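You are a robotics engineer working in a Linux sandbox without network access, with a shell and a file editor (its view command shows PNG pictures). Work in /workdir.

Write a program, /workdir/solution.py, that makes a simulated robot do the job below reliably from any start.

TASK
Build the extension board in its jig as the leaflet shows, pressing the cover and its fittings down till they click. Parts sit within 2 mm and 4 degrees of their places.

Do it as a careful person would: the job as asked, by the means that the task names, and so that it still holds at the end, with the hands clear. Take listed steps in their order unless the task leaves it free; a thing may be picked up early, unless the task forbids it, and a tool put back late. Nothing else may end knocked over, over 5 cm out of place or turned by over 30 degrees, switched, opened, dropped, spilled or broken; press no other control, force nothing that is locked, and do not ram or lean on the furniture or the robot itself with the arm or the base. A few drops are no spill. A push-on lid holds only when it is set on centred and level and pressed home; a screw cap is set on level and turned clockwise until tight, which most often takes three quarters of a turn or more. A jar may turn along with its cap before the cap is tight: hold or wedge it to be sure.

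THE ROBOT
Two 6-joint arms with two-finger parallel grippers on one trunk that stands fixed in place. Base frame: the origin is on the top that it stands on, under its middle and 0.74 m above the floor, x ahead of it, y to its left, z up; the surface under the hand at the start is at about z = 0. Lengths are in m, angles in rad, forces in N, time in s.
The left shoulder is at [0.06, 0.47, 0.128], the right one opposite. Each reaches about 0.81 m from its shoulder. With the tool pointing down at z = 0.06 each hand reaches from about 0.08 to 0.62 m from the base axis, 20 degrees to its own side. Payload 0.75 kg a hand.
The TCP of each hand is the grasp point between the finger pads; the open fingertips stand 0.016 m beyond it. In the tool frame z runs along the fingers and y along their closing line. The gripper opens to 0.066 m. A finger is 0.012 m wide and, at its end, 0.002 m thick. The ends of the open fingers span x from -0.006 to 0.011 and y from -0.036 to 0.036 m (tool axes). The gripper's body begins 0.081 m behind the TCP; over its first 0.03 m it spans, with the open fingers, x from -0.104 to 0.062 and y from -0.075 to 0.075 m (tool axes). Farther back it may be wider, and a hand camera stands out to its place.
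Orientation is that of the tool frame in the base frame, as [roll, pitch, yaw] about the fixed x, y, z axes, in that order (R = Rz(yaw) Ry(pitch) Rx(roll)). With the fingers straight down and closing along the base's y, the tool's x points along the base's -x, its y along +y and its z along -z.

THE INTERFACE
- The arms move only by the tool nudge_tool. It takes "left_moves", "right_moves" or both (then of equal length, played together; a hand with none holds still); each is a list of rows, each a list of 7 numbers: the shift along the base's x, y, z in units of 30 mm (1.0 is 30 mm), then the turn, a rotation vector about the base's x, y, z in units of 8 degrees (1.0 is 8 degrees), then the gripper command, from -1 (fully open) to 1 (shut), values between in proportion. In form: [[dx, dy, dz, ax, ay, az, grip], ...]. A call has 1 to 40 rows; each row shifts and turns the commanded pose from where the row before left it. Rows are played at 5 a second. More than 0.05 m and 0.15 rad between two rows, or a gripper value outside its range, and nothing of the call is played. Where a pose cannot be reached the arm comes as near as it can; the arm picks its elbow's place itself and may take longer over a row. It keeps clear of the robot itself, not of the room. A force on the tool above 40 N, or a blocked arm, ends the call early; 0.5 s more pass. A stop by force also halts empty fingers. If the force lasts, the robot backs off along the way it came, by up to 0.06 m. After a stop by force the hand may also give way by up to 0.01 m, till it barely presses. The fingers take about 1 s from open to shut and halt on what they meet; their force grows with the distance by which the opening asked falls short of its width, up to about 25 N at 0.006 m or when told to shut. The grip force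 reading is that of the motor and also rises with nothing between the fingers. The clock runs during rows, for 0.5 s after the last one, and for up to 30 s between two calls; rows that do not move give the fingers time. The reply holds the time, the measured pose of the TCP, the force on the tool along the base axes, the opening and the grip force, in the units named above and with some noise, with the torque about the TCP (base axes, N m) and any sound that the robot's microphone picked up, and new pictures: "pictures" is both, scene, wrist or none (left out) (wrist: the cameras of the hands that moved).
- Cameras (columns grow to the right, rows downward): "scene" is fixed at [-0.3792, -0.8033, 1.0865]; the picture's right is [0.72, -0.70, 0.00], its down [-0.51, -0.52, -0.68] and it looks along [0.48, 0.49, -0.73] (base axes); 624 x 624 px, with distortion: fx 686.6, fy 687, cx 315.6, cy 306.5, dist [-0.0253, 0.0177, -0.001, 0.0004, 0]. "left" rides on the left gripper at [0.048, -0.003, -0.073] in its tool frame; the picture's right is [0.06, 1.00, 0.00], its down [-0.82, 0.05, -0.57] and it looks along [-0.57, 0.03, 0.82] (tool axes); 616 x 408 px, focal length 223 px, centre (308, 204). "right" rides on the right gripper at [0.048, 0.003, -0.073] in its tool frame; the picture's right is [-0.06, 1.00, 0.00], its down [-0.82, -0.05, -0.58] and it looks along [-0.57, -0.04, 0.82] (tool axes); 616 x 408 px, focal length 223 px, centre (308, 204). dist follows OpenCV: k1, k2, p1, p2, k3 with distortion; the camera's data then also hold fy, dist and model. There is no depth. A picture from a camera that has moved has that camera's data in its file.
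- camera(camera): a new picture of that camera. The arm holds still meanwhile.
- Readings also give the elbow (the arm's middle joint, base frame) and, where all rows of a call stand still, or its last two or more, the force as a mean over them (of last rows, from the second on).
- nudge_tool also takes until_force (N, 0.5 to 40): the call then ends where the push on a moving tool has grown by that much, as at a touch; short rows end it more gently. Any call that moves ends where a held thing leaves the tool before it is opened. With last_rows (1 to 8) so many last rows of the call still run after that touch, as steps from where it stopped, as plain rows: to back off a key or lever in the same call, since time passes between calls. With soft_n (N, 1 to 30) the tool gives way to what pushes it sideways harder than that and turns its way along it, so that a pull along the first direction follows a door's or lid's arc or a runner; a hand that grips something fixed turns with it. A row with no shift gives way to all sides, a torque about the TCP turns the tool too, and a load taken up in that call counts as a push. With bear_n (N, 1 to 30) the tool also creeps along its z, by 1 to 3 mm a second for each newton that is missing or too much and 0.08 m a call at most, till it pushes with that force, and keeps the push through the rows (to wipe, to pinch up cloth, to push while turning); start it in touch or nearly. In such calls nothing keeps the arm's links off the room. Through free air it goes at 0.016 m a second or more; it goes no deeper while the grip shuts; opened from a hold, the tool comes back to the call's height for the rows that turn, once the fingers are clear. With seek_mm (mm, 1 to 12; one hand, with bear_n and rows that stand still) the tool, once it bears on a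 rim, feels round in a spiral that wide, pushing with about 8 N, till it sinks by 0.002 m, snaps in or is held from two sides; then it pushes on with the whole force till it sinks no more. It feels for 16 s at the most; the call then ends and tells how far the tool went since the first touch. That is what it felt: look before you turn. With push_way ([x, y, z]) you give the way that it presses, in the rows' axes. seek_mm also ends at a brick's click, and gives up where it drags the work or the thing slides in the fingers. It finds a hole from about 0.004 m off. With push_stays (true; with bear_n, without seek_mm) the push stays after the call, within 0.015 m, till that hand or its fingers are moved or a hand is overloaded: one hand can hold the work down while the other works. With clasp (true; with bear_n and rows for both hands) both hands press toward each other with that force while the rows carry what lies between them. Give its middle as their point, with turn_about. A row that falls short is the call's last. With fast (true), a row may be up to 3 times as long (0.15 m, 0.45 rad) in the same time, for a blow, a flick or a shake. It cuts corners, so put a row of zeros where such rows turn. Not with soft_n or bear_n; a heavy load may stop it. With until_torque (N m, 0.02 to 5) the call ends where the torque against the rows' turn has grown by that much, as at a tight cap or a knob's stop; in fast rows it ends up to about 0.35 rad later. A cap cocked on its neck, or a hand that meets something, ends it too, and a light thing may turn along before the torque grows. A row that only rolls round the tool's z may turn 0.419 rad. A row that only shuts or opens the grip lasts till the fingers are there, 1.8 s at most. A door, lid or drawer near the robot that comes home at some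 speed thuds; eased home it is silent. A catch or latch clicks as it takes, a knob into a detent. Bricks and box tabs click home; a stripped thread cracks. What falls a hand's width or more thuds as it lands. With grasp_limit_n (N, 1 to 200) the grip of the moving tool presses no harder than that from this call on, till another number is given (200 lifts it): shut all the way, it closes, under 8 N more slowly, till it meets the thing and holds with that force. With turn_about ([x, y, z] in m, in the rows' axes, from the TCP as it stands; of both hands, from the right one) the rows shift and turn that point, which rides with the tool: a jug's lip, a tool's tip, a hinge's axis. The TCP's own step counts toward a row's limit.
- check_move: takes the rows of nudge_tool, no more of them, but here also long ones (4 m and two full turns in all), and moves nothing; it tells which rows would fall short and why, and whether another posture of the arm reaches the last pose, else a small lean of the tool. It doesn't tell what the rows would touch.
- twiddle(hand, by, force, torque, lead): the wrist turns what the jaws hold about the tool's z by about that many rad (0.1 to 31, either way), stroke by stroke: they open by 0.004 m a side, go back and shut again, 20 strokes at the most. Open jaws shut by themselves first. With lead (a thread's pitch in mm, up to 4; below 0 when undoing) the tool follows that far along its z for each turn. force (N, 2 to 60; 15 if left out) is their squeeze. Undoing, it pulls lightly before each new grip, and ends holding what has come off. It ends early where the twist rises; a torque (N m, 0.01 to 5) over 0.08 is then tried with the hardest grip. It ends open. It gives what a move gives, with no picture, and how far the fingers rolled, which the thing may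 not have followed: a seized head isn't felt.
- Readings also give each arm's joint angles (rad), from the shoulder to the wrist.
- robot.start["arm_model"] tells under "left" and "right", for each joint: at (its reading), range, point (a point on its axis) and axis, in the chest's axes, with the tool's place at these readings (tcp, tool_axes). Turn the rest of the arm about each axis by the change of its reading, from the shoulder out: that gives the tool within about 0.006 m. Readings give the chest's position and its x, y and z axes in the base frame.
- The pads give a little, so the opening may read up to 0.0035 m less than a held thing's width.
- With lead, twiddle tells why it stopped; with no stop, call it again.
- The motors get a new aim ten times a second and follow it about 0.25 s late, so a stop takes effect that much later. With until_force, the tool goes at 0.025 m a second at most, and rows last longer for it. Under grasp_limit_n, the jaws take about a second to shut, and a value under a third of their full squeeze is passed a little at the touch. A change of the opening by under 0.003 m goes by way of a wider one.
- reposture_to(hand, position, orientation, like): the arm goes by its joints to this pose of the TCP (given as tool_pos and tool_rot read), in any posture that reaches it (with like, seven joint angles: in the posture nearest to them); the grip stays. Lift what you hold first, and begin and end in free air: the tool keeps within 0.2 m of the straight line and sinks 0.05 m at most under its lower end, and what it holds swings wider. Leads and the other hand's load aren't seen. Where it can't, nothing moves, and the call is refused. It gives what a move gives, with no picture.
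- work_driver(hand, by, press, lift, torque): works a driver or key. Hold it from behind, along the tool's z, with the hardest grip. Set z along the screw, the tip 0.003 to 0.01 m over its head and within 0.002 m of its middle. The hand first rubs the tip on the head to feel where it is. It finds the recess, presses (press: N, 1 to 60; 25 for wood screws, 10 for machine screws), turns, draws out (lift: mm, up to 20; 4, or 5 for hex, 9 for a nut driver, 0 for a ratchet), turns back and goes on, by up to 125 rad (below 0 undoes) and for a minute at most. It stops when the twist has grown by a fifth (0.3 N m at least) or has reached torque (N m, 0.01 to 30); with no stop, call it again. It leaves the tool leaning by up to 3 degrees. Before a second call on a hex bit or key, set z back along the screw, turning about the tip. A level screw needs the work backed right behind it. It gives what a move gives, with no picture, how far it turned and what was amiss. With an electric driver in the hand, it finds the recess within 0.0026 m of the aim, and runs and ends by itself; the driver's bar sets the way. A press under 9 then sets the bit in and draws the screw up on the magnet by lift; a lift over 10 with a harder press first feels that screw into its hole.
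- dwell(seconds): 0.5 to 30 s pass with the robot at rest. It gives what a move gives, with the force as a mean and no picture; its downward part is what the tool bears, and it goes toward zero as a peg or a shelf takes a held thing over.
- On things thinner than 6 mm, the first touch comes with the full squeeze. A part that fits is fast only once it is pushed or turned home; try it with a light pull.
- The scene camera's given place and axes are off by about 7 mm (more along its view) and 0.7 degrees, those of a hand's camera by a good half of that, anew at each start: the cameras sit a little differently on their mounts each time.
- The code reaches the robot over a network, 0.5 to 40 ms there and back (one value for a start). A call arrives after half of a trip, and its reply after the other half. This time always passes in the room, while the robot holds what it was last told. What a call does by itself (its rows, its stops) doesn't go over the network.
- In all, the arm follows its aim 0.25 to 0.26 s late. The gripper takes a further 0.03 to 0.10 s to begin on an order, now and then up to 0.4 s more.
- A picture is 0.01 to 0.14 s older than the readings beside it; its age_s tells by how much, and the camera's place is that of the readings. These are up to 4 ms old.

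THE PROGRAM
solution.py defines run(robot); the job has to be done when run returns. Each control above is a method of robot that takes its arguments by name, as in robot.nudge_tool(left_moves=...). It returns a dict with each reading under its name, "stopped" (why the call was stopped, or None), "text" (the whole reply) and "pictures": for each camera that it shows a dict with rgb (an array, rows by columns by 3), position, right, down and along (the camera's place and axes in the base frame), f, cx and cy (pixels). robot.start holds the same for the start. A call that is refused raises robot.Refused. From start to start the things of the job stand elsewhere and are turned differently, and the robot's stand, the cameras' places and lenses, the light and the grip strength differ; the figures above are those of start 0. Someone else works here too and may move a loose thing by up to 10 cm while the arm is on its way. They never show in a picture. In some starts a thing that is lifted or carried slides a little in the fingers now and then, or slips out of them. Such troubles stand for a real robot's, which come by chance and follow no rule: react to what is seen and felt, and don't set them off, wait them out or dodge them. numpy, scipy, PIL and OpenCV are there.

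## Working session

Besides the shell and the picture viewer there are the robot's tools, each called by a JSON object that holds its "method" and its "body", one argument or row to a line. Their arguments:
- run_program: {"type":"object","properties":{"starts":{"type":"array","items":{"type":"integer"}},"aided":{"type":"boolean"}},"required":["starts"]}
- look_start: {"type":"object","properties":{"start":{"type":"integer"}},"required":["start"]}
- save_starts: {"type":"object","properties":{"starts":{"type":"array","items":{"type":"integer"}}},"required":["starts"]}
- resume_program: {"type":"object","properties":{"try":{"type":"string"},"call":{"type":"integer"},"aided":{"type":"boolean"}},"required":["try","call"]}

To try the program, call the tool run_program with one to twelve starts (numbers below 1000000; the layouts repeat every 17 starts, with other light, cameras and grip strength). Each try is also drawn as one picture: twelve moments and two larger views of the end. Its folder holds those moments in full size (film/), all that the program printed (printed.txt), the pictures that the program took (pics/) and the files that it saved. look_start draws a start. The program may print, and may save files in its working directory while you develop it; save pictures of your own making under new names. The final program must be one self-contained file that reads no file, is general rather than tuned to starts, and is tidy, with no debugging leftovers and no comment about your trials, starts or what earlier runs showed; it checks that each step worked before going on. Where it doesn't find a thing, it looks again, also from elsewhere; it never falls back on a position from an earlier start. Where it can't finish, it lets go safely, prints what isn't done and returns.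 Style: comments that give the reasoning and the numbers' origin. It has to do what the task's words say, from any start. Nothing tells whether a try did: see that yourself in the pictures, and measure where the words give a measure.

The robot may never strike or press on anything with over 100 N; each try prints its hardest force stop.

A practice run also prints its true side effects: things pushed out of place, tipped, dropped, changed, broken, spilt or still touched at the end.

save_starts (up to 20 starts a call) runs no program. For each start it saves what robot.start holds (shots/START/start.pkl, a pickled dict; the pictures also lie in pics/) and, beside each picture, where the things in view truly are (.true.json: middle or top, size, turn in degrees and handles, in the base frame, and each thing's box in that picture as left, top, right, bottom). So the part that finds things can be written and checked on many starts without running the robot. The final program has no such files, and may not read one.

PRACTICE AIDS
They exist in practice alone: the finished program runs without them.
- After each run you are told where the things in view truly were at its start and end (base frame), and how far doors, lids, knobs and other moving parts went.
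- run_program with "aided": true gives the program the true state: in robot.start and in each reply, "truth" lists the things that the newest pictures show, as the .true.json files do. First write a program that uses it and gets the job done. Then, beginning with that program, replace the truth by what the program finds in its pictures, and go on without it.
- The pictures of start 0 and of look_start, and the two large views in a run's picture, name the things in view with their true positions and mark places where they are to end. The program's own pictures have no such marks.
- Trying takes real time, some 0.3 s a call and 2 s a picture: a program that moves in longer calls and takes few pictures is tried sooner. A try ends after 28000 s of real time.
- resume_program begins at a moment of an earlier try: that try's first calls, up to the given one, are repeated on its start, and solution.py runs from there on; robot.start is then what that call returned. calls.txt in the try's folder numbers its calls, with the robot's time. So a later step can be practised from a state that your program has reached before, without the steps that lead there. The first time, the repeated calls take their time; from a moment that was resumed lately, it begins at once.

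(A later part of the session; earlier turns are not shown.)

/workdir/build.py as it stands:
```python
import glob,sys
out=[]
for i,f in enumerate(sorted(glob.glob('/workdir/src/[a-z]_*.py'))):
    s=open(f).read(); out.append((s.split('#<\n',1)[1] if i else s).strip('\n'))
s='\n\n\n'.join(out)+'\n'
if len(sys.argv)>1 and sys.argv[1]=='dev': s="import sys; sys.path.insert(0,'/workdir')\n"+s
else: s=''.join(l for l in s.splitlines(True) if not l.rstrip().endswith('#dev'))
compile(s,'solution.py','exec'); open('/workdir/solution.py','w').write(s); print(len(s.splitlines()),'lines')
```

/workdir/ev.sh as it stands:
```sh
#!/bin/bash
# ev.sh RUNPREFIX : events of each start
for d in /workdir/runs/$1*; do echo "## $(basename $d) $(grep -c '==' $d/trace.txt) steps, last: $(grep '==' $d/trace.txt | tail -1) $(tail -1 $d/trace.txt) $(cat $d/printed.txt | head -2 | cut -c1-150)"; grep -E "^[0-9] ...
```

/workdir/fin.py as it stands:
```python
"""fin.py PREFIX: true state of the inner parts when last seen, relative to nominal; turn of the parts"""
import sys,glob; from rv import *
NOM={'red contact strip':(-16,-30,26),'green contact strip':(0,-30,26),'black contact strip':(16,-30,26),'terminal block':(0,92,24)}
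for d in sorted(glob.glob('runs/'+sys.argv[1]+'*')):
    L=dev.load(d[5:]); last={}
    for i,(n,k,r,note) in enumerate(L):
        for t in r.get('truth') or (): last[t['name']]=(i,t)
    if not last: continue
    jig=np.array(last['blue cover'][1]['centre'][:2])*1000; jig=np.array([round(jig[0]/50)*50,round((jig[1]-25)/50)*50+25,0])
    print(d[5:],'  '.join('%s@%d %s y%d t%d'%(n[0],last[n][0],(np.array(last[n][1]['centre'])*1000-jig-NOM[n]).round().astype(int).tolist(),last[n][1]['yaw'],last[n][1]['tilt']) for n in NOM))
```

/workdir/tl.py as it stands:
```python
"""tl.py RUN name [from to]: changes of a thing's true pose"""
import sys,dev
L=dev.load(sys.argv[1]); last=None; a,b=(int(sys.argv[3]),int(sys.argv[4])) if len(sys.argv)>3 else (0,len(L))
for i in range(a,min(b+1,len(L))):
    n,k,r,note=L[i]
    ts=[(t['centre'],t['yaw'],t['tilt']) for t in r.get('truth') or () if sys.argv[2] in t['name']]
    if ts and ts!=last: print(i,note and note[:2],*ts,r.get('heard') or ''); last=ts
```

{"method": "run_program", "body": {
  "starts": [64,65,66,67,68,69,70,71],
  "aided": true
}}

```text
start 64: the program ran to its end; ended at 1300 s after 519 calls; force stops 0; side effects: none; picture: runs/031_start64/film.png
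truly, at the start (base frame, m): white lower shell middle [0.306, 0.361, 0.011], turned -85.0 degrees; red contact strip middle [0.347, -0.258, 0.017], turned -91.0 degrees; green contact strip middle [0.38, -0.259, 0.017], turned -91.0 degrees; black contact strip middle [0.511, -0.314, 0.012], turned -83.0 degrees; terminal block middle [0.114, 0.283, 0.01], turned 24.0 degrees; blue cover middle [0.413, 0.042, 0.014], turned 99.0 degrees; socket insert middle [0.144, -0.121, 0.01], turned 175.0 degrees; socket insert middle [0.36, -0.458, 0.01], turned -172.0 degrees; socket insert middle [0.186, -0.206, 0.01], turned 150.0 degrees; switch module middle [0.161, 0.323, 0.011], turned 155.0 degrees; fuse holder middle [0.38, 0.47, 0.011], turned -70.0 degrees; pilot lens middle [0.593, 0.331, 0.01], turned 34.0 degrees; strip stand middle [0.347, -0.258, 0.006], turned -91.0 degrees; leaflet middle [0.58, 0.025, 0.133], turned -91.0 degrees; small parts stand middle [0.405, 0.395, 0.007], turned -90.0 degrees
truly, at the end (base frame, m): white lower shell middle [0.3, 0.027, 0.021], turned -90.0 degrees; blue cover middle [0.3, 0.025, 0.036], turned -90.0 degrees; socket insert middle [0.3, 0.064, 0.049], turned -90.0 degrees; socket insert middle [0.3, -0.074, 0.049], turned -90.0 degrees; socket insert middle [0.3, -0.028, 0.049], turned -90.0 degrees; socket insert middle [0.3, 0.018, 0.049], turned -90.0 degrees; switch module middle [0.301, 0.104, 0.05], turned -90.0 degrees; fuse holder middle [0.287, 0.135, 0.052], turned -157.0 degrees; pilot lens middle [0.314, 0.134, 0.051], turned 73.0 degrees; small parts stand middle [0.405, 0.395, 0.007], turned -90.0 degrees; strip stand middle [0.346, -0.258, 0.006], turned -91.0 degrees

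start 65: the program ran to its end; ended at 1166 s after 474 calls; force stops 0; side effects: none; picture: runs/031_start65/film.png
truly, at the start (base frame, m): white lower shell middle [0.231, 0.391, 0.011], turned -77.0 degrees; red contact strip middle [0.423, -0.228, 0.012], turned -91.0 degrees; green contact strip middle [0.519, -0.47, 0.012], turned -102.0 degrees; black contact strip middle [0.166, -0.315, 0.012], turned 73.0 degrees; terminal block middle [0.434, 0.305, 0.01], turned 178.0 degrees; blue cover middle [0.404, 0.024, 0.014], turned -87.0 degrees; socket insert middle [0.226, 0.023, 0.01], turned -173.0 degrees; socket insert middle [0.135, -0.075, 0.01], turned 120.0 degrees; socket insert middle [0.355, -0.484, 0.01], turned -17.0 degrees; socket insert middle [0.607, -0.269, 0.01], turned -31.0 degrees; switch module middle [0.181, 0.131, 0.011], turned -66.0 degrees; fuse holder middle [0.353, 0.482, 0.011], turned -171.0 degrees; pilot lens middle [0.161, 0.216, 0.01], turned -111.0 degrees; leaflet middle [0.586, 0.117, 0.133], turned -88.0 degrees; small parts stand middle [0.405, 0.395, 0.007], turned -90.0 degrees; strip stand middle [0.33, -0.275, 0.006], turned -90.0 degrees
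truly, at the end (base frame, m): white lower shell middle [0.299, 0.027, 0.021], turned -90.0 degrees; blue cover middle [0.299, 0.026, 0.036], turned -90.0 degrees; socket insert middle [0.299, -0.027, 0.049], turned -90.0 degrees; socket insert middle [0.299, -0.073, 0.049], turned -90.0 degrees; socket insert middle [0.299, 0.019, 0.049], turned -90.0 degrees; socket insert middle [0.299, 0.065, 0.049], turned -90.0 degrees; switch module middle [0.3, 0.105, 0.051], turned -90.0 degrees; fuse holder middle [0.286, 0.135, 0.052], turned 169.0 degrees; pilot lens middle [0.313, 0.135, 0.051], turned 24.0 degrees; small parts stand middle [0.405, 0.395, 0.007], turned -90.0 degrees; strip stand middle [0.33, -0.275, 0.006], turned -90.0 degrees

start 66: the program ran to its end; ended at 1169 s after 452 calls; force stops 0; side effects: none; picture: runs/031_start66/film.png
truly, at the start (base frame, m): white lower shell middle [0.154, 0.092, 0.011], turned 79.0 degrees; red contact strip middle [0.28, -0.325, 0.017], turned -90.0 degrees; green contact strip middle [0.137, -0.314, 0.012], turned -136.0 degrees; black contact strip middle [0.412, -0.52, 0.012], turned -156.0 degrees; terminal block middle [0.409, 0.161, 0.01], turned 70.0 degrees; blue cover middle [0.378, -0.007, 0.014], turned -80.0 degrees; socket insert middle [0.379, -0.259, 0.01], turned -89.0 degrees; socket insert middle [0.455, -0.338, 0.01], turned -148.0 degrees; socket insert middle [0.282, -0.474, 0.01], turned 109.0 degrees; socket insert middle [0.547, -0.379, 0.01], turned -2.0 degrees; switch module middle [0.323, 0.488, 0.011], turned -160.0 degrees; fuse holder middle [0.349, 0.153, 0.011], turned -163.0 degrees; pilot lens middle [0.075, 0.316, 0.01], turned -32.0 degrees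; leaflet middle [0.557, -0.03, 0.133], turned -87.0 degrees; strip stand middle [0.28, -0.325, 0.006], turned -90.0 degrees; small parts stand middle [0.355, 0.345, 0.007], turned -90.0 degrees
truly, at the end (base frame, m): white lower shell middle [0.25, -0.023, 0.021], turned -90.0 degrees; blue cover middle [0.25, -0.024, 0.036], turned -90.0 degrees; socket insert middle [0.251, -0.123, 0.049], turned -90.0 degrees; socket insert middle [0.251, -0.077, 0.049], turned -90.0 degrees; socket insert middle [0.25, -0.031, 0.049], turned -90.0 degrees; socket insert middle [0.25, 0.015, 0.049], turned -90.0 degrees; switch module middle [0.251, 0.055, 0.05], turned -90.0 degrees; fuse holder middle [0.237, 0.085, 0.052], turned -76.0 degrees; pilot lens middle [0.264, 0.085, 0.051], turned 107.0 degrees; small parts stand middle [0.355, 0.345, 0.007], turned -90.0 degrees; strip stand middle [0.279, -0.325, 0.006], turned -90.0 degrees; white tray middle [0.185, 0.87, 0.013], turned -90.0 degrees

start 67: the program ran to its end; ended at 1000 s after 395 calls; force stops 0; side effects: none; picture: runs/031_start67/film.png
truly, at the start (base frame, m): white lower shell middle [0.338, 0.358, 0.011], turned -91.0 degrees; red contact strip middle [0.339, -0.282, 0.017], turned -72.0 degrees; green contact strip middle [0.37, -0.271, 0.017], turned -72.0 degrees; black contact strip middle [0.308, -0.292, 0.017], turned -72.0 degrees; terminal block middle [0.592, 0.355, 0.01], turned 106.0 degrees; blue cover middle [0.446, 0.001, 0.014], turned -92.0 degrees; socket insert middle [0.145, -0.107, 0.01], turned -130.0 degrees; socket insert middle [0.553, -0.195, 0.01], turned -11.0 degrees; socket insert middle [0.606, -0.401, 0.01], turned 34.0 degrees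; socket insert middle [0.284, -0.452, 0.01], turned 39.0 degrees; switch module middle [0.456, 0.347, 0.011], turned 27.0 degrees; fuse holder middle [0.384, 0.192, 0.011], turned 7.0 degrees; pilot lens middle [0.148, 0.242, 0.01], turned 136.0 degrees; strip stand middle [0.339, -0.282, 0.006], turned -72.0 degrees; leaflet middle [0.605, 0.097, 0.133], turned -89.0 degrees; small parts stand middle [0.405, 0.395, 0.007], turned -90.0 degrees
truly, at the end (base frame, m): white lower shell middle [0.301, 0.027, 0.021], turned -90.0 degrees; blue cover middle [0.301, 0.026, 0.036], turned -90.0 degrees; socket insert middle [0.301, -0.073, 0.049], turned -90.0 degrees; socket insert middle [0.301, 0.065, 0.049], turned -91.0 degrees; socket insert middle [0.301, 0.019, 0.049], turned -90.0 degrees; socket insert middle [0.301, -0.027, 0.049], turned -90.0 degrees; switch module middle [0.301, 0.105, 0.05], turned -90.0 degrees; fuse holder middle [0.287, 0.135, 0.052], turned -32.0 degrees; pilot lens middle [0.314, 0.135, 0.051], turned -81.0 degrees; small parts stand middle [0.405, 0.395, 0.007], turned -90.0 degrees; strip stand middle [0.334, -0.283, 0.006], turned -72.0 degrees

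start 68: the program ran to its end; ended at 1110 s after 443 calls; force stops 0; side effects: none; picture: runs/031_start68/film.png
truly, at the start (base frame, m): white lower shell middle [0.281, 0.282, 0.011], turned -90.0 degrees; red contact strip middle [0.29, -0.361, 0.017], turned -87.0 degrees; green contact strip middle [0.323, -0.359, 0.017], turned -87.0 degrees; black contact strip middle [0.214, -0.405, 0.012], turned -87.0 degrees; terminal block middle [0.113, 0.043, 0.01], turned 57.0 degrees; blue cover middle [0.371, -0.031, 0.014], turned 99.0 degrees; socket insert middle [0.413, -0.527, 0.01], turned 1.0 degrees; socket insert middle [0.033, -0.188, 0.01], turned 9.0 degrees; socket insert middle [0.436, -0.344, 0.01], turned -104.0 degrees; socket insert middle [0.568, -0.358, 0.01], turned -127.0 degrees; switch module middle [0.214, 0.3, 0.011], turned -31.0 degrees; fuse holder middle [0.408, 0.237, 0.011], turned 43.0 degrees; pilot lens middle [0.401, 0.491, 0.01], turned -99.0 degrees; leaflet middle [0.565, -0.043, 0.133], turned -90.0 degrees; strip stand middle [0.29, -0.361, 0.006], turned -87.0 degrees; small parts stand middle [0.355, 0.345, 0.007], turned -90.0 degrees
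truly, at the end (base frame, m): white lower shell middle [0.25, -0.023, 0.021], turned -90.0 degrees; blue cover middle [0.25, -0.025, 0.036], turned -90.0 degrees; socket insert middle [0.25, -0.032, 0.049], turned -89.0 degrees; socket insert middle [0.25, -0.078, 0.049], turned -90.0 degrees; socket insert middle [0.251, -0.124, 0.049], turned -90.0 degrees; socket insert middle [0.25, 0.014, 0.049], turned -90.0 degrees; switch module middle [0.251, 0.054, 0.05], turned -90.0 degrees; fuse holder middle [0.237, 0.084, 0.052], turned -20.0 degrees; pilot lens middle [0.264, 0.084, 0.051], turned -6.0 degrees; strip stand middle [0.289, -0.361, 0.006], turned -87.0 degrees; small parts stand middle [0.355, 0.345, 0.007], turned -90.0 degrees

start 69: the program ran to its end; ended at 1188 s after 460 calls; force stops 0; side effects: none; picture: runs/031_start69/film.png
truly, at the start (base frame, m): white lower shell middle [0.228, 0.229, 0.011], turned -116.0 degrees; red contact strip middle [0.316, -0.316, 0.017], turned -89.0 degrees; green contact strip middle [0.393, -0.354, 0.012], turned 93.0 degrees; black contact strip middle [0.498, -0.498, 0.012], turned 150.0 degrees; terminal block middle [0.292, 0.477, 0.01], turned 24.0 degrees; blue cover middle [0.392, -0.065, 0.014], turned -92.0 degrees; socket insert middle [0.131, -0.222, 0.01], turned -117.0 degrees; socket insert middle [0.451, -0.305, 0.01], turned -19.0 degrees; socket insert middle [0.565, -0.265, 0.01], turned 15.0 degrees; socket insert middle [0.517, -0.398, 0.01], turned -16.0 degrees; switch module middle [0.484, 0.473, 0.011], turned -37.0 degrees; fuse holder middle [0.361, 0.17, 0.011], turned 16.0 degrees; pilot lens middle [0.484, 0.428, 0.01], turned -2.0 degrees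; strip stand middle [0.316, -0.316, 0.006], turned -89.0 degrees; leaflet middle [0.569, 0.009, 0.133], turned -92.0 degrees; small parts stand middle [0.405, 0.345, 0.007], turned -90.0 degrees
truly, at the end (base frame, m): white lower shell middle [0.3, -0.023, 0.021], turned -90.0 degrees; blue cover middle [0.3, -0.025, 0.036], turned -90.0 degrees; socket insert middle [0.3, -0.078, 0.049], turned -90.0 degrees; socket insert middle [0.3, -0.032, 0.049], turned -90.0 degrees; socket insert middle [0.3, 0.014, 0.049], turned -90.0 degrees; socket insert middle [0.3, -0.124, 0.049], turned -90.0 degrees; switch module middle [0.301, 0.054, 0.051], turned -90.0 degrees; fuse holder middle [0.287, 0.084, 0.052], turned 99.0 degrees; pilot lens middle [0.314, 0.084, 0.051], turned 144.0 degrees; strip stand middle [0.314, -0.316, 0.006], turned -89.0 degrees; small parts stand middle [0.405, 0.345, 0.007], turned -90.0 degrees; white tray middle [0.235, 0.87, 0.013], turned -90.0 degrees

start 70: the program ran to its end; ended at 1145 s after 442 calls; force stops 0; side effects: none; picture: runs/031_start70/film.png
truly, at the start (base frame, m): white lower shell middle [0.222, 0.299, 0.011], turned -101.0 degrees; red contact strip middle [0.371, -0.49, 0.012], turned -21.0 degrees; green contact strip middle [0.363, -0.275, 0.017], turned -90.0 degrees; black contact strip middle [0.085, -0.266, 0.012], turned 75.0 degrees; terminal block middle [0.201, 0.082, 0.01], turned 115.0 degrees; blue cover middle [0.435, -0.025, 0.014], turned -96.0 degrees; socket insert middle [0.094, -0.072, 0.01], turned 169.0 degrees; socket insert middle [0.425, -0.224, 0.01], turned 89.0 degrees; socket insert middle [0.61, -0.306, 0.01], turned 98.0 degrees; socket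 insert middle [0.555, -0.24, 0.01], turned -107.0 degrees; switch module middle [0.512, 0.389, 0.011], turned 26.0 degrees; fuse holder middle [0.365, 0.176, 0.011], turned 136.0 degrees; pilot lens middle [0.343, 0.264, 0.01], turned 51.0 degrees; strip stand middle [0.33, -0.275, 0.006], turned -90.0 degrees; leaflet middle [0.617, 0.042, 0.133], turned -89.0 degrees; small parts stand middle [0.405, 0.395, 0.007], turned -90.0 degrees
truly, at the end (base frame, m): white lower shell middle [0.3, 0.027, 0.021], turned -90.0 degrees; blue cover middle [0.3, 0.025, 0.036], turned -90.0 degrees; socket insert middle [0.3, 0.018, 0.049], turned -90.0 degrees; socket insert middle [0.3, -0.074, 0.049], turned -90.0 degrees; socket insert middle [0.3, 0.064, 0.049], turned -90.0 degrees; socket insert middle [0.3, -0.028, 0.049], turned -90.0 degrees; switch module middle [0.301, 0.104, 0.05], turned -90.0 degrees; fuse holder middle [0.287, 0.134, 0.052], turned -63.0 degrees; pilot lens middle [0.314, 0.134, 0.051], turned 154.0 degrees; small parts stand middle [0.405, 0.395, 0.007], turned -90.0 degrees; strip stand middle [0.325, -0.276, 0.006], turned -90.0 degrees

start 71: the program ran to its end; ended at 1052 s after 429 calls; force stops 0; side effects: none; picture: runs/031_start71/film.png
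truly, at the start (base frame, m): white lower shell middle [0.333, 0.354, 0.011], turned -88.0 degrees; red contact strip middle [0.33, -0.275, 0.017], turned -90.0 degrees; green contact strip middle [0.363, -0.275, 0.017], turned -90.0 degrees; black contact strip middle [0.129, -0.244, 0.012], turned 106.0 degrees; terminal block middle [0.127, 0.169, 0.01], turned 163.0 degrees; blue cover middle [0.411, -0.019, 0.014], turned 96.0 degrees; socket insert middle [0.588, -0.245, 0.01], turned -81.0 degrees; socket insert middle [0.323, -0.439, 0.01], turned 41.0 degrees; socket insert middle [0.361, -0.522, 0.01], turned 166.0 degrees; socket insert middle [0.583, -0.335, 0.01], turned 47.0 degrees; switch module middle [0.401, 0.23, 0.011], turned 166.0 degrees; fuse holder middle [0.173, 0.264, 0.011], turned -30.0 degrees; pilot lens middle [0.408, 0.328, 0.01], turned 3.0 degrees; strip stand middle [0.33, -0.275, 0.006], turned -90.0 degrees; leaflet middle [0.621, 0.138, 0.133], turned -90.0 degrees; small parts stand middle [0.405, 0.395, 0.007], turned -90.0 degrees
truly, at the end (base frame, m): white lower shell middle [0.3, 0.027, 0.021], turned -90.0 degrees; blue cover middle [0.3, 0.026, 0.036], turned -90.0 degrees; socket insert middle [0.3, 0.065, 0.049], turned -90.0 degrees; socket insert middle [0.3, -0.027, 0.049], turned -90.0 degrees; socket insert middle [0.3, -0.073, 0.049], turned -90.0 degrees; socket insert middle [0.3, 0.019, 0.049], turned -90.0 degrees; switch module middle [0.301, 0.105, 0.05], turned -90.0 degrees; fuse holder middle [0.287, 0.135, 0.052], turned 38.0 degrees; pilot lens middle [0.314, 0.135, 0.051], turned 163.0 degrees; strip stand middle [0.328, -0.275, 0.006], turned -90.0 degrees
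```

```bash
cd /workdir; bash ev.sh 031 30 "adrift\|EV seek\|EV slid" 2>&1 | cut -c1-130; python fin.py 031
```

```text
## 031_start64 25 steps, last: 512 == end 1295.40 513 end 126.56 
112 lost terminal block -0.60 1.00 [108.6 279.1 0.0]
112 EV setback terminal block hover the terminal block is not where it was
266 EV setback socket carry the right arm was dropped for test in row 1 of 19
335 EV setback pilot lens carry the left arm was dropped for test in row 15 of 23
351 EV setback pilot lens hover the pictures disagree about the pilot lens
355 EV setback pilot lens hover the pilot lens cannot be taken where it lies
360 EV setback pilot lens hover the pilot lens cannot be taken where it lies
381 EV setback pilot lens open the pilot lens had to be put down and taken another way
411 EV setback pilot lens open the pilot lens had to be put down and taken another way
451 EV setback fuse holder carry the left arm was dropped for test in row 16 of 22
478 EV setback fuse holder open the fuse holder had to be put down and taken another way
## 031_start65 22 steps, last: 467 == end 1161.60 468 end 108.96 
7 lost socket -0.10 1.00 [264.7 279.8 0.0]
38 EV setback shell verify the shell does not lie in its place
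131 EV setback terminal block carry the left arm was dropped for test in row 5 of 18
156 EV setback terminal block open the terminal block had to be put down and taken another way
163 lost terminal block -0.59 1.00 [390.1 299.5 17.8]
163 EV setback terminal block hover the terminal block is not where it was
192 EV setback terminal block open the terminal block had to be put down and taken another way
214 EV setback terminal block open the terminal block had to be put down and taken another way
363 EV setback socket carry the right arm was dropped for test in row 11 of 39
## 031_start66 19 steps, last: 445 == end 1161.10 446 end 112.57 
12 lost to overlap fuse holder [372.5 -536.4 0.0]
40 EV setback shell carry the left arm was dropped for test in row 23 of 40
126 EV setback black strip carry the right arm was dropped for test in row 16 of 28
153 EV setback black strip open the black strip had to be put down and taken another way
328 EV setback socket carry the right arm was dropped for test in row 6 of 11
## 031_start67 17 steps, last: 388 == end 991.90 389 end 84.32 
142 EV setback cover carry the left arm was dropped for test in row 7 of 13
226 EV setback socket carry the right arm was dropped for test in row 24 of 40
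## 031_start68 19 steps, last: 436 == end 1102.40 437 end 86.72 
76 EV setback green strip verify the green strip does not lie in its place
78 lost to overlap green strip [250.3 -57.6 15.7]
99 EV setback green strip open the green strip had to be put down and taken another way
160 EV setback terminal block carry the left arm was dropped for test in row 23 of 27
380 EV setback pilot lens carry the left arm was dropped for test in row 5 of 23
## 031_start69 22 steps, last: 453 == end 1180.50 454 end 124.25 
12 lost red strip 0.18 1.00 [317.8 -315.2 5.0]
32 EV setback shell carry the left arm was dropped for test in row 10 of 21
35 lost fuse holder -0.51 0.65 [355.9 175.1 -0.0]
155 EV setback cover carry the right arm was stopped in row 8 (right hand): the held thing left the tool; the commanded pose is no
227 EV setback socket carry the right arm was dropped for test in row 7 of 32
348 EV setback pilot lens carry the left arm was dropped for test in row 17 of 32
356 EV setback pilot lens hover the pilot lens is not where it was
363 EV setback pilot lens hover the pilot lens is not where it was
390 EV setback pilot lens open the pilot lens had to be put down and taken another way
## 031_start70 20 steps, last: 435 == end 1140.20 436 end 108.66 
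60 EV setback green strip carry the right arm was dropped for test in row 2 of 17
142 EV setback cover carry the right arm was dropped for test in row 7 of 12
161 EV setback cover descend the cover is not between the fingers
171 EV setback cover hover the cover is not where it was
189 EV setback cover descend the cover is not between the fingers
## 031_start71 18 steps, last: 422 == end 1047.80 423 end 80.44 
10 lost to overlap pilot lens [418.9 323.7 0.0]
119 EV setback terminal block carry the left arm was dropped for test in row 10 of 15
233 EV setback socket carry the right arm was dropped for test in row 16 of 39
394 EV setback fuse holder carry the left arm was dropped for test in row 5 of 11
031_start64 r@513 [0, 1, 0] y-90 t0  g@513 [0, 1, 0] y-90 t0  b@513 [0, 1, 0] y-90 t0  t@513 [1, 1, 0] y-90 t0
031_start65 r@468 [-1, 1, 0] y-90 t0  g@468 [0, 1, 0] y90 t0  b@468 [-1, 1, 0] y-90 t0  t@468 [-1, 1, 0] y90 t0
031_start66 r@446 [1, 1, 0] y-90 t0  g@446 [1, 1, 0] y-90 t0  b@446 [1, 1, 0] y-90 t0  t@446 [0, 1, 0] y90 t0
031_start67 r@389 [0, 0, 0] y-90 t0  g@389 [1, 0, 0] y-90 t0  b@389 [1, 1, 0] y-90 t0  t@389 [1, 1, 0] y-90 t0
031_start68 r@437 [0, -1, 0] y-90 t0  g@437 [0, 0, 0] y-90 t0  b@437 [0, 0, 0] y-90 t0  t@437 [0, -1, 0] y90 t0
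031_start69 r@454 [0, 1, 0] y-90 t0  g@454 [0, 1, 0] y90 t0  b@454 [0, 1, 0] y-90 t0  t@454 [1, 0, 0] y-89 t0
031_start70 r@436 [0, 0, 0] y-90 t0  g@436 [0, 1, 0] y90 t0  b@436 [0, 0, 0] y-90 t0  t@436 [1, 1, 0] y-90 t0
031_start71 r@423 [0, 0, 0] y-90 t0  g@423 [0, 0, 0] y-90 t0  b@423 [0, 1, 0] y-90 t0  t@423 [0, 1, 0] y-90 t0
```

```bash
cd /workdir; echo 64; awk '$1>=335 && $1<=382' runs/031_start64/trace.txt | grep "lens\|grasp" | cut -c1-170 | head -50; python tl.py 031_start64 lens 335 420 | cut -c1-120| head -12; echo 65;  awk '$1>=28 && $1<=60' runs/031_start65/trace.txt | grep " in \|seat\|truth\|over\|EV" | cut -c1-170; echo 68; awk '$1>=66 && $1<=100' runs/031_start68/trace.txt | grep " in \|seat\|over\|EV\|green" | cut -c1-170;  python tl.py 031_start68 green 66 100 | cut -c1-120
```

```text
64
335 EV setback pilot lens carry the left arm was dropped for test in row 15 of 23
335 == pilot lens 819.10
338 fit pilot lens 0 0.43 0.43 25 2.17 [439.9 227.2 0.0]
338 reject pilot lens 1 0.59 0.26 33 1.48 [450.9 220.8 6.0]
338 fit pilot lens 2 0.80 0.67 34 3.93 [442.1 226.2 20.7]
338 new pilot lens 2 1.47 [440.2 227.7 29.6]
339 fit pilot lens 2 0.81 0.54 54 4.00 [442.6 225.4 20.7]
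339 reject pilot lens 0 0.57 0.29 49 2.05 [449.1 236.7 0.0]
339 fit pilot lens 1 0.59 0.46 45 3.09 [437.4 211.6 6.0]
339 fit pilot lens 2 0.82 0.59 54 4.36 [442.1 225.3 20.7]
339 reject pilot lens 0 0.33 0.02 56 0.18 [446.2 246.2 0.0]
339 reject pilot lens 1 0.25 0.01 96 0.13 [531.6 236.3 6.0]
339 reject pilot lens 2 0.56 0.01 86 0.05 [530.8 241.2 20.7]
339 reject pilot lens 2 0.46 0.01 80 0.05 [506.5 244.7 20.7]
339 plan pilot lens left 14.52 28 [443.3 229.3 23.6] [-0.0 7.0 -1.9 97.5 97.5 -45.5] [419.2 220.3 6.0]
341 fit pilot lens 2 0.85 0.63 42 4.09 [442.4 226.0 20.7]
341 fit pilot lens 0 0.51 0.43 27 2.23 [438.1 225.9 0.0]
341 reject pilot lens 1 0.56 0.23 44 1.49 [450.5 229.1 6.0]
341 fit pilot lens 2 0.85 0.68 46 4.62 [442.3 225.8 20.7]
341 plan pilot lens left 29.05 28 [440.8 224.9 27.5] [-5.6 9.7 -0.3 64.3 111.3 -33.5] [423.4 230.2 6.0]
342 fit pilot lens 2 0.84 0.74 43 4.88 [442.4 225.8 20.7]
342 fit pilot lens 0 0.48 0.44 27 2.27 [443.5 227.5 0.0]
342 reject pilot lens 1 0.60 0.22 41 1.39 [438.1 218.0 6.0]
342 fit pilot lens 2 0.85 0.73 41 4.69 [442.7 225.4 20.7]
342 reject pilot lens 1 0.40 0.09 46 0.60 [503.2 230.7 6.0]
342 reject pilot lens 2 0.46 0.03 45 0.23 [490.4 233.4 20.7]
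342 plan pilot lens left 14.64 28 [443.5 227.7 28.7] [-0.0 11.1 -6.0 104.1 -104.1 37.9] [418.7 220.3 6.0]
343 fit pilot lens 2 0.75 0.67 38 9.00 [442.5 226.0 20.7]
343 reject pilot lens 0 0.27 0.28 22 1.33 [442.0 226.3 0.0]
343 reject pilot lens 1 0.40 0.22 36 1.31 [449.4 220.8 6.0]
343 fit pilot lens 2 0.75 0.68 38 4.19 [442.5 225.9 20.7]
343 plan pilot lens left 24.49 28 [441.8 225.8 29.1] [4.8 8.3 -1.4 121.0 69.9 -63.0] [429.9 243.0 6.0]
345 fit pilot lens 2 0.83 0.65 41 4.17 [442.3 225.9 20.7]
345 fit pilot lens 0 0.47 0.42 26 2.13 [442.2 223.8 0.0]
345 reject pilot lens 1 0.58 0.24 36 1.43 [448.6 232.1 6.0]
345 fit pilot lens 2 0.83 0.68 44 4.53 [442.3 225.8 20.7]
345 plan pilot lens left 23.70 28 [441.8 223.8 28.1] [-4.8 8.3 -1.4 64.3 111.3 -33.5] [421.3 250.3 6.0]
346 fit pilot lens 2 0.83 0.70 44 4.65 [442.4 225.9 20.7]
346 fit pilot lens 0 0.49 0.44 26 2.26 [442.4 228.1 0.0]
346 reject pilot lens 1 0.60 0.22 38 1.33 [442.2 217.1 6.0]
346 fit pilot lens 2 0.83 0.71 44 4.74 [442.4 225.8 20.7]
346 reject pilot lens 2 0.34 0.05 44 0.30 [528.6 231.7 20.7]
346 plan pilot lens left 15.34 28 [442.6 228.5 30.5] [-0.0 7.0 -1.9 97.5 97.5 -45.5] [417.2 220.0 6.0]
347 fit pilot lens 2 0.85 0.66 42 4.29 [442.1 226.3 20.7]
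347 fit pilot lens 0 0.50 0.41 27 2.15 [441.3 223.6 0.0]
347 reject pilot lens 1 0.56 0.22 44 1.44 [448.6 230.7 6.0]
347 fit pilot lens 2 0.85 0.69 44 4.56 [442.4 225.9 20.7]
347 plan pilot lens left 25.32 28 [441.2 224.4 27.3] [-7.2 12.6 -4.2 128.7 -74.3 53.3] [420.2 250.3 6.0]
348 fit pilot lens 2 0.76 0.67 38 4.12 [442.7 225.6 20.7]
348 reject pilot lens 0 0.36 0.37 23 1.77 [442.7 226.7 0.0]
335 ('pilot lens', 'carry') ([0.447, 0.23, 0.01], 167.0, 180) 
373 ('pilot lens', 'descend') ([0.446, 0.23, 0.01], 167.0, 180) 
374 ('pilot lens', 'lift') ([0.446, 0.231, 0.044], 168.0, 180) 
375 ('pilot lens', 'aside') ([0.421, 0.24, 0.034], 159.0, 91) 
376 ('pilot lens', 'aside') ([0.42, 0.24, 0.01], 159.0, 91) 
377 ('pilot lens', 'aside') ([0.42, 0.238, 0.008], 158.0, 90) 
378 ('pilot lens', 'aside') ([0.422, 0.238, 0.006], 158.0, 90) 
379 ('pilot lens', 'aside') ([0.422, 0.237, 0.006], 159.0, 90) 
380 ('pilot lens', 'open') ([0.416, 0.24, 0.006], 159.0, 90) 
400 ('pilot lens', 'descend') ([0.419, 0.239, 0.009], -21.0, 90) 
401 ('pilot lens', 'lift') ([0.419, 0.239, 0.043], -20.0, 91) 
402 ('pilot lens', 'aside') ([0.452, 0.3, 0.041], 105.0, 1) 
65
29 over [0.2 -0.2 11.4 -0.1 0.0 0.2]
32 in [0.8 0.1 4.1 -0.0 -0.3 0.0] () [4.0 21.2 0.1 0.1 2.0 0.4]
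33 EV seek None (-0.00 -0.00 -0.00)
33 in [2.2 0.1 3.3 0.2 -0.8 -0.1] () [4.0 21.5 0.8 0.2 2.0 0.9]
35 EV adrift [0.3 7.5 -0.5 -4.5 -6.8 2.8]
36 seat shell 0.20 0.23 1801 [1.1 1.2 7.5] [0.7 -1.7 1.9 0.1 0.3 1.4] [-1.0 -1.0 2.9 -0.4 1.9 -0.1]
36 truth [4.1 19.4 4.1 0.1 2.0 0.1]
38 seat shell 0.19 0.24 1835 [4.7 2.7 6.7] [-0.6 0.5 2.5 -0.1 0.8 -1.2] [3.8 1.4 2.6 1.4 1.5 -0.6]
38 truth [4.1 19.4 4.1 0.1 2.0 0.1]
38 EV setback shell verify the shell does not lie in its place
42 fit cover 0 0.88 0.47 609 23.97 [400.3 25.8 0.0]
43 fit cover 0 0.75 0.42 652 28.64 [399.6 26.3 0.0]
50 truth [4.3 -2.3 0.9 -0.1 2.0 1.9]
51 truth [4.8 -2.0 0.7 -0.1 0.0 0.2]
52 truth [5.2 -2.8 0.4 0.1 0.0 0.1]
57 over [-0.1 -0.3 10.7 -0.2 0.2 0.2]
60 in [0.4 -0.2 0.2 -0.2 -0.1 0.1] () [4.6 -2.5 0.8 0.0 0.0 0.3]
68
73 EV adrift [0.6 -10.2 13.1 -0.3 -7.4 1.1]
74 seat green strip 0.13 0.13 648 [0.5 1.4 3.1] [0.2 0.1 0.6 -0.1 -0.3 0.1] [-0.0 -0.4 1.2 -4.0 -1.1 0.5]
76 seat green strip 0.17 0.17 500 [2.5 2.1 3.7] [1.7 -0.1 0.0 -0.0 0.0 0.1] [1.9 -0.9 1.8 0.8 1.3 0.7]
76 EV setback green strip verify the green strip does not lie in its place
76 == green strip 151.70
78 fit cover 0 0.39 0.52 369 24.45 [370.4 -31.0 0.0]
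78 fit green strip 0 0.38 0.16 511 3.51 [245.5 -60.3 22.0]
78 reject green strip 0 0.26 0.06 664 1.54 [230.1 -114.5 22.0]
78 fit green strip 0 0.33 0.15 553 3.51 [247.5 -60.3 22.0]
78 fit green strip 1 0.46 0.20 295 3.46 [243.3 -56.3 25.9]
78 reject green strip 2 0.45 0.14 477 3.11 [229.8 -56.6 45.0]
78 reject green strip 2 0.40 0.11 668 2.87 [229.9 -87.7 45.0]
78 fit green strip 3 0.44 0.18 276 3.07 [245.2 -55.3 25.9]
78 lost to overlap green strip [250.3 -57.6 15.7]
78 new green strip 1 0.67 [246.9 -56.3 25.4]
80 reject green strip 1 0.25 0.15 701 7.51 [246.7 -56.4 25.3]
80 plan green strip right 25.13 28 [246.7 -56.4 25.3] [-0.0 11.2 -31.2 42.9 -42.9 82.4] [150.0 -240.0 0.0]
81 fit green strip 1 0.71 0.41 327 10.80 [247.9 -56.5 25.9]
81 fit green strip 0 0.59 0.20 266 3.20 [257.6 -56.7 22.0]
81 fit green strip 1 0.71 0.40 331 7.29 [246.4 -57.9 25.9]
81 fit green strip 2 0.67 0.24 273 3.93 [256.6 -48.9 45.0]
81 fit green strip 3 0.58 0.39 328 7.10 [248.5 -54.2 25.9]
81 plan green strip right 6.16 32 [248.6 -55.6 20.5] [-0.0 9.7 -27.3 23.5 23.5 -87.8] [120.0 -150.0 0.0]
82 fit green strip 1 0.67 0.37 457 7.98 [247.0 -55.5 25.8]
82 fit green strip 0 0.56 0.17 545 3.96 [258.3 -56.6 21.9]
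82 fit green strip 1 0.67 0.30 618 7.52 [247.2 -55.9 25.8]
82 fit green strip 2 0.78 0.35 457 7.50 [259.0 -50.6 44.9]
82 fit green strip 3 0.43 0.29 627 7.36 [248.9 -55.0 25.8]
82 plan green strip right 30.31 28 [257.2 -55.8 42.3] [0.0 -12.7 -7.3 -107.3 -107.3 -33.8] [109.6 -184.9 3.9]
83 fit green strip 2 0.70 0.36 145 11.78 [254.1 -48.8 45.0]
83 fit green strip 0 0.53 0.19 142 2.27 [254.3 -56.1 22.0]
83 fit green strip 1 0.72 0.40 195 5.65 [246.1 -56.8 25.9]
83 fit green strip 2 0.70 0.38 146 4.56 [254.0 -48.6 45.0]
83 fit green strip 3 0.64 0.38 192 5.33 [248.1 -55.7 25.9]
83 plan green strip right 7.60 32 [248.5 -55.5 20.9] [-0.0 3.9 -31.0 27.4 -27.4 86.9] [120.0 -90.0 0.0]
84 fit green strip 1 0.67 0.35 688 9.30 [247.0 -55.6 25.7]
84 fit green strip 0 0.62 0.12 757 3.37 [256.2 -48.7 21.8]
84 fit green strip 1 0.67 0.30 688 7.99 [246.8 -55.7 25.7]
84 fit green strip 2 0.75 0.19 501 4.28 [254.8 -47.6 44.8]
84 fit green strip 3 0.50 0.33 680 8.65 [247.9 -57.2 25.7]
84 plan green strip right 5.85 32 [248.6 -55.9 20.5] [-0.0 3.9 -31.0 27.4 -27.4 86.9] [150.0 -180.0 0.0]
99 EV setback green strip open the green strip had to be put down and taken another way
99 == green strip 151.70
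66 ('green strip', 'descend') ([0.322, -0.359, 0.017], -87.0, 0) 
68 ('green strip', 'descend') ([0.322, -0.359, 0.016], -87.0, 0) 
69 ('green strip', 'lift') ([0.323, -0.359, 0.051], -87.0, 0) 
70 ('green strip', 'carry') ([0.257, -0.056, 0.027], -90.0, 56) 
89 ('green strip', 'descend') ([0.256, -0.056, 0.027], -90.0, 56) 
90 ('green strip', 'lift') ([0.256, -0.055, 0.064], -90.0, 56) 
91 ('green strip', 'aside') ([0.145, -0.18, 0.043], -84.0, 4) 
92 ('green strip', 'aside') ([0.146, -0.181, 0.019], -85.0, 4) 
93 ('green strip', 'aside') ([0.146, -0.18, 0.012], -84.0, 4) 
94 ('green strip', 'aside') ([0.146, -0.179, 0.012], -84.0, 4) 
96 ('green strip', 'aside') ([0.146, -0.179, 0.011], -84.0, 4) 
97 ('green strip', 'aside') ([0.146, -0.178, 0.011], -84.0, 4) 
98 ('green strip', 'open') ([0.147, -0.178, 0.012], -84.0, 0) 
```

```bash
cd /workdir; awk '$1>=142 && $1<=205' runs/031_start70/trace.txt | grep "cover\|grasp" | cut -c1-170 | head -50; python tl.py 031_start70 cover 140 205 | cut -c1-120| head -22
```

```text
142 EV setback cover carry the right arm was dropped for test in row 7 of 12
142 == cover 399.50
145 fit cover 0 0.73 0.61 888 9.39 [340.9 20.9 10.0]
145 reject cover 1 0.34 0.16 692 4.20 [336.8 38.9 51.0]
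145 reject cover 1 0.32 0.19 534 4.39 [331.0 -6.1 51.0]
145 reject cover 2 0.84 0.09 230 1.42 [344.4 147.5 38.0]
145 reject cover 2 0.87 0.03 386 0.63 [368.8 114.9 28.0]
145 reject cover 3 0.37 0.22 487 4.82 [309.0 38.8 51.0]
145 reject cover 3 0.31 0.19 513 4.29 [303.9 -6.6 51.0]
145 new cover 0 1.38 [335.0 20.3 20.8]
150 fit cover 0 0.64 0.47 968 8.89 [337.5 24.8 9.8]
150 reject cover 0 0.63 0.11 1568 0.54 [336.2 21.5 9.8]
150 reject cover 2 0.76 0.16 235 2.42 [330.6 18.8 37.8]
150 reject cover 2 0.49 0.20 175 2.62 [354.5 -15.7 28.0]
150 reject cover 2 0.46 0.18 179 2.36 [399.8 -19.4 28.0]
150 plan cover left 3.62 66 [334.8 20.1 21.0] [-2.4 0.0 -27.4 0.0 -6.0 0.0] [298.6 21.1 21.8]
152 fit cover 0 0.72 0.53 798 7.63 [343.7 17.9 10.0]
152 fit cover 0 0.86 0.53 798 8.17 [343.3 16.7 10.0]
152 fit cover 0 0.77 0.54 798 8.36 [344.3 15.4 10.0]
152 fit cover 1 0.28 0.59 409 11.85 [345.9 35.4 29.0]
152 reject cover 2 0.90 0.03 282 0.46 [345.1 10.9 38.0]
152 plan cover left 2.59 66 [334.2 21.1 21.1] [-2.4 0.0 -27.4 0.0 -6.0 0.0] [299.1 21.3 22.0]
153 fit cover 0 0.60 0.46 966 6.05 [342.6 17.8 9.9]
153 fit cover 0 0.70 0.46 966 5.17 [342.6 18.3 9.9]
153 fit cover 0 0.45 0.49 969 1.77 [345.1 7.9 9.9]
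153 reject cover 2 0.84 0.03 349 0.49 [337.0 5.5 37.9]
153 plan cover left 2.57 66 [333.7 20.8 20.9] [-2.4 0.0 -27.4 0.0 -6.0 0.0] [298.8 21.9 22.1]
161 grasp 19.00 [1.6 4.0 4.1 -0.2 0.0 -0.2] [24.6 14.2 -2.1 0.3 77.0 29.0]
161 EV setback cover descend the cover is not between the fingers
161 == cover 503.70
164 reject cover 0 0.61 0.21 863 1.66 [351.9 28.4 9.7]
164 reject cover 0 0.47 0.24 783 0.76 [352.1 -25.8 9.7]
164 reject cover 0 0.56 0.25 483 0.37 [352.7 24.3 9.7]
164 reject cover 0 0.35 0.19 598 0.38 [350.2 -53.8 9.7]
164 reject cover 1 0.36 0.33 393 6.64 [339.2 48.8 38.7]
164 reject cover 1 0.26 0.24 341 4.36 [375.5 8.9 29.0]
164 reject cover 2 0.82 0.11 158 1.44 [337.1 -122.8 37.7]
164 reject cover 2 0.84 0.02 188 0.25 [357.1 46.0 28.0]
164 reject cover 3 0.34 0.26 334 4.68 [338.7 39.0 38.7]
164 reject cover 3 0.29 0.18 640 4.67 [346.8 12.6 29.0]
170 fit cover 0 0.44 0.28 972 0.91 [351.0 29.5 9.9]
170 reject cover 0 0.39 0.25 938 0.57 [351.7 26.7 9.9]
170 reject cover 2 0.79 0.22 192 3.04 [333.7 21.1 37.9]
170 reject cover 2 0.39 0.13 249 2.01 [364.4 -35.9 28.0]
170 reject cover 2 0.32 0.16 91 1.53 [400.7 -64.8 28.0]
170 plan cover left 1.86 66 [348.8 27.8 17.4] [4.0 0.0 -26.5 -0.0 -0.0 -180.0] [298.2 21.1 21.9]
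171 reject cover 0 0.20 0.44 577 4.26 [366.4 57.0 0.0]
171 reject cover 2 0.92 0.10 304 1.70 [368.8 26.7 28.0]
171 reject cover 0 0.25 0.25 559 1.59 [348.7 27.9 17.3]
171 reject cover 2 0.90 0.12 221 1.85 [369.3 27.6 28.0]
140 ('cover', 'lift') ([0.433, -0.024, 0.054], -96.0, 1) 
141 ('cover', 'carry') ([0.342, 0.025, 0.033], -90.0, 29) 
156 ('cover', 'descend') ([0.346, 0.026, 0.034], -90.0, 37) 
157 ('cover', 'descend') ([0.353, 0.027, 0.035], -90.0, 51) 
158 ('cover', 'descend') ([0.357, 0.028, 0.035], -90.0, 60) 
159 ('cover', 'descend') ([0.361, 0.03, 0.034], -90.0, 71) 
160 ('cover', 'descend') ([0.368, 0.03, 0.031], -90.0, 87) 
161 ('cover', 'descend') ([0.365, 0.035, 0.031], -90.0, 77) 
162 ('cover', 'open') ([0.369, 0.035, 0.029], -90.0, 90) 
163 ('cover', 'open') ([0.36, 0.034, 0.034], -90.0, 66) 
165 ('cover', 'verify') ([0.368, 0.034, 0.023], -90.0, 19) 
183 ('cover', 'descend') ([0.369, 0.034, 0.024], -90.0, 22) 
184 ('cover', 'descend') ([0.389, 0.037, 0.031], -88.0, 98) 
185 ('cover', 'descend') ([0.383, 0.037, 0.029], -88.0, 90) 
189 ('cover', 'descend') ([0.381, 0.037, 0.029], -89.0, 91) 
190 ('cover', 'open') ([0.38, 0.037, 0.029], -89.0, 90) 
191 ('cover', 'open') ([0.376, 0.036, 0.02], -89.0, 12) 
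205 ('cover', 'descend') ([0.377, 0.037, 0.02], -89.0, 12) 
```

```bash
cd /workdir && ls && ls src && wc -l src/* && cat build.py && cat inject.txt
```

```text
__pycache__
b1.py
b2.py
b3.py
b4.py
build.py
bundle.py
c1.py
closeset.pkl
cm2.pkl
cm3.pkl
crop.py
cs.py
d1.py
d2.py
d3.py
d4.py
d5.py
data.py
dev.py
e1.py
e28.py
e29.py
e30.py
e31.py
e32.py
e33.py
e34.py
e35.py
e36.py
ed.py
ev.sh
f1.py
f2.py
fin.py
g1.py
g2.py
g3.py
g4.py
inject.txt
j1.py
j2.py
j3.py
k1.py
k2.py
k3.py
k4.py
kin0.py
l1.py
lay.py
lg.py
m1.py
m2.py
m3.py
mkset.py
mont.py
o0
o1
old
p1.py
pics
pm.py
q1.py
q2.py
q3.py
q4.py
r_gl.py
r_small.py
r_strip.py
refine.py
rp.py
rs.py
runs
rv.py
rw.py
s1.py
sg.py
sg2.py
shots
side.py
sideset.pkl
sl.py
solution.py
src
st1.py
start0
sw.pkl
t1.py
t2.py
t3.py
tb.py
tb2.py
tb3.py
tl.py
v
vis.py
w1.py
w2.py
x1.py
x10.py
x11.py
x12.py
x13.py
x2.py
x3.py
x4.py
x5.py
x5r.py
x6.py
x6r.py
x7.py
x8.py
x9.py
y1.py
y2.py
y3.py
z1.py
z10.py
z11.py
z12.py
z13.py
z14.py
z15.py
z16.py
z17.py
z18.py
z19.py
z2.py
z20.py
z21.py
z22.py
z23.py
z24.py
z3.py
z4.py
z5.py
z6.py
z7.py
z8.py
z9.py
__pycache__
a_geom.py
b_mesh.py
c_models.py
d_vision.py
e_kinematics.py
f_arm.py
g_calibration.py
h_room.py
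i_search.py
j_lookout.py
k_job.py
      0 src/__pycache__
     85 src/a_geom.py
     85 src/b_mesh.py
    193 src/c_models.py
    257 src/d_vision.py
     38 src/e_kinematics.py
    224 src/f_arm.py
     72 src/g_calibration.py
    302 src/h_room.py
    209 src/i_search.py
    342 src/j_lookout.py
    509 src/k_job.py
   2316 totalwc: src/__pycache__: Is a directory
```

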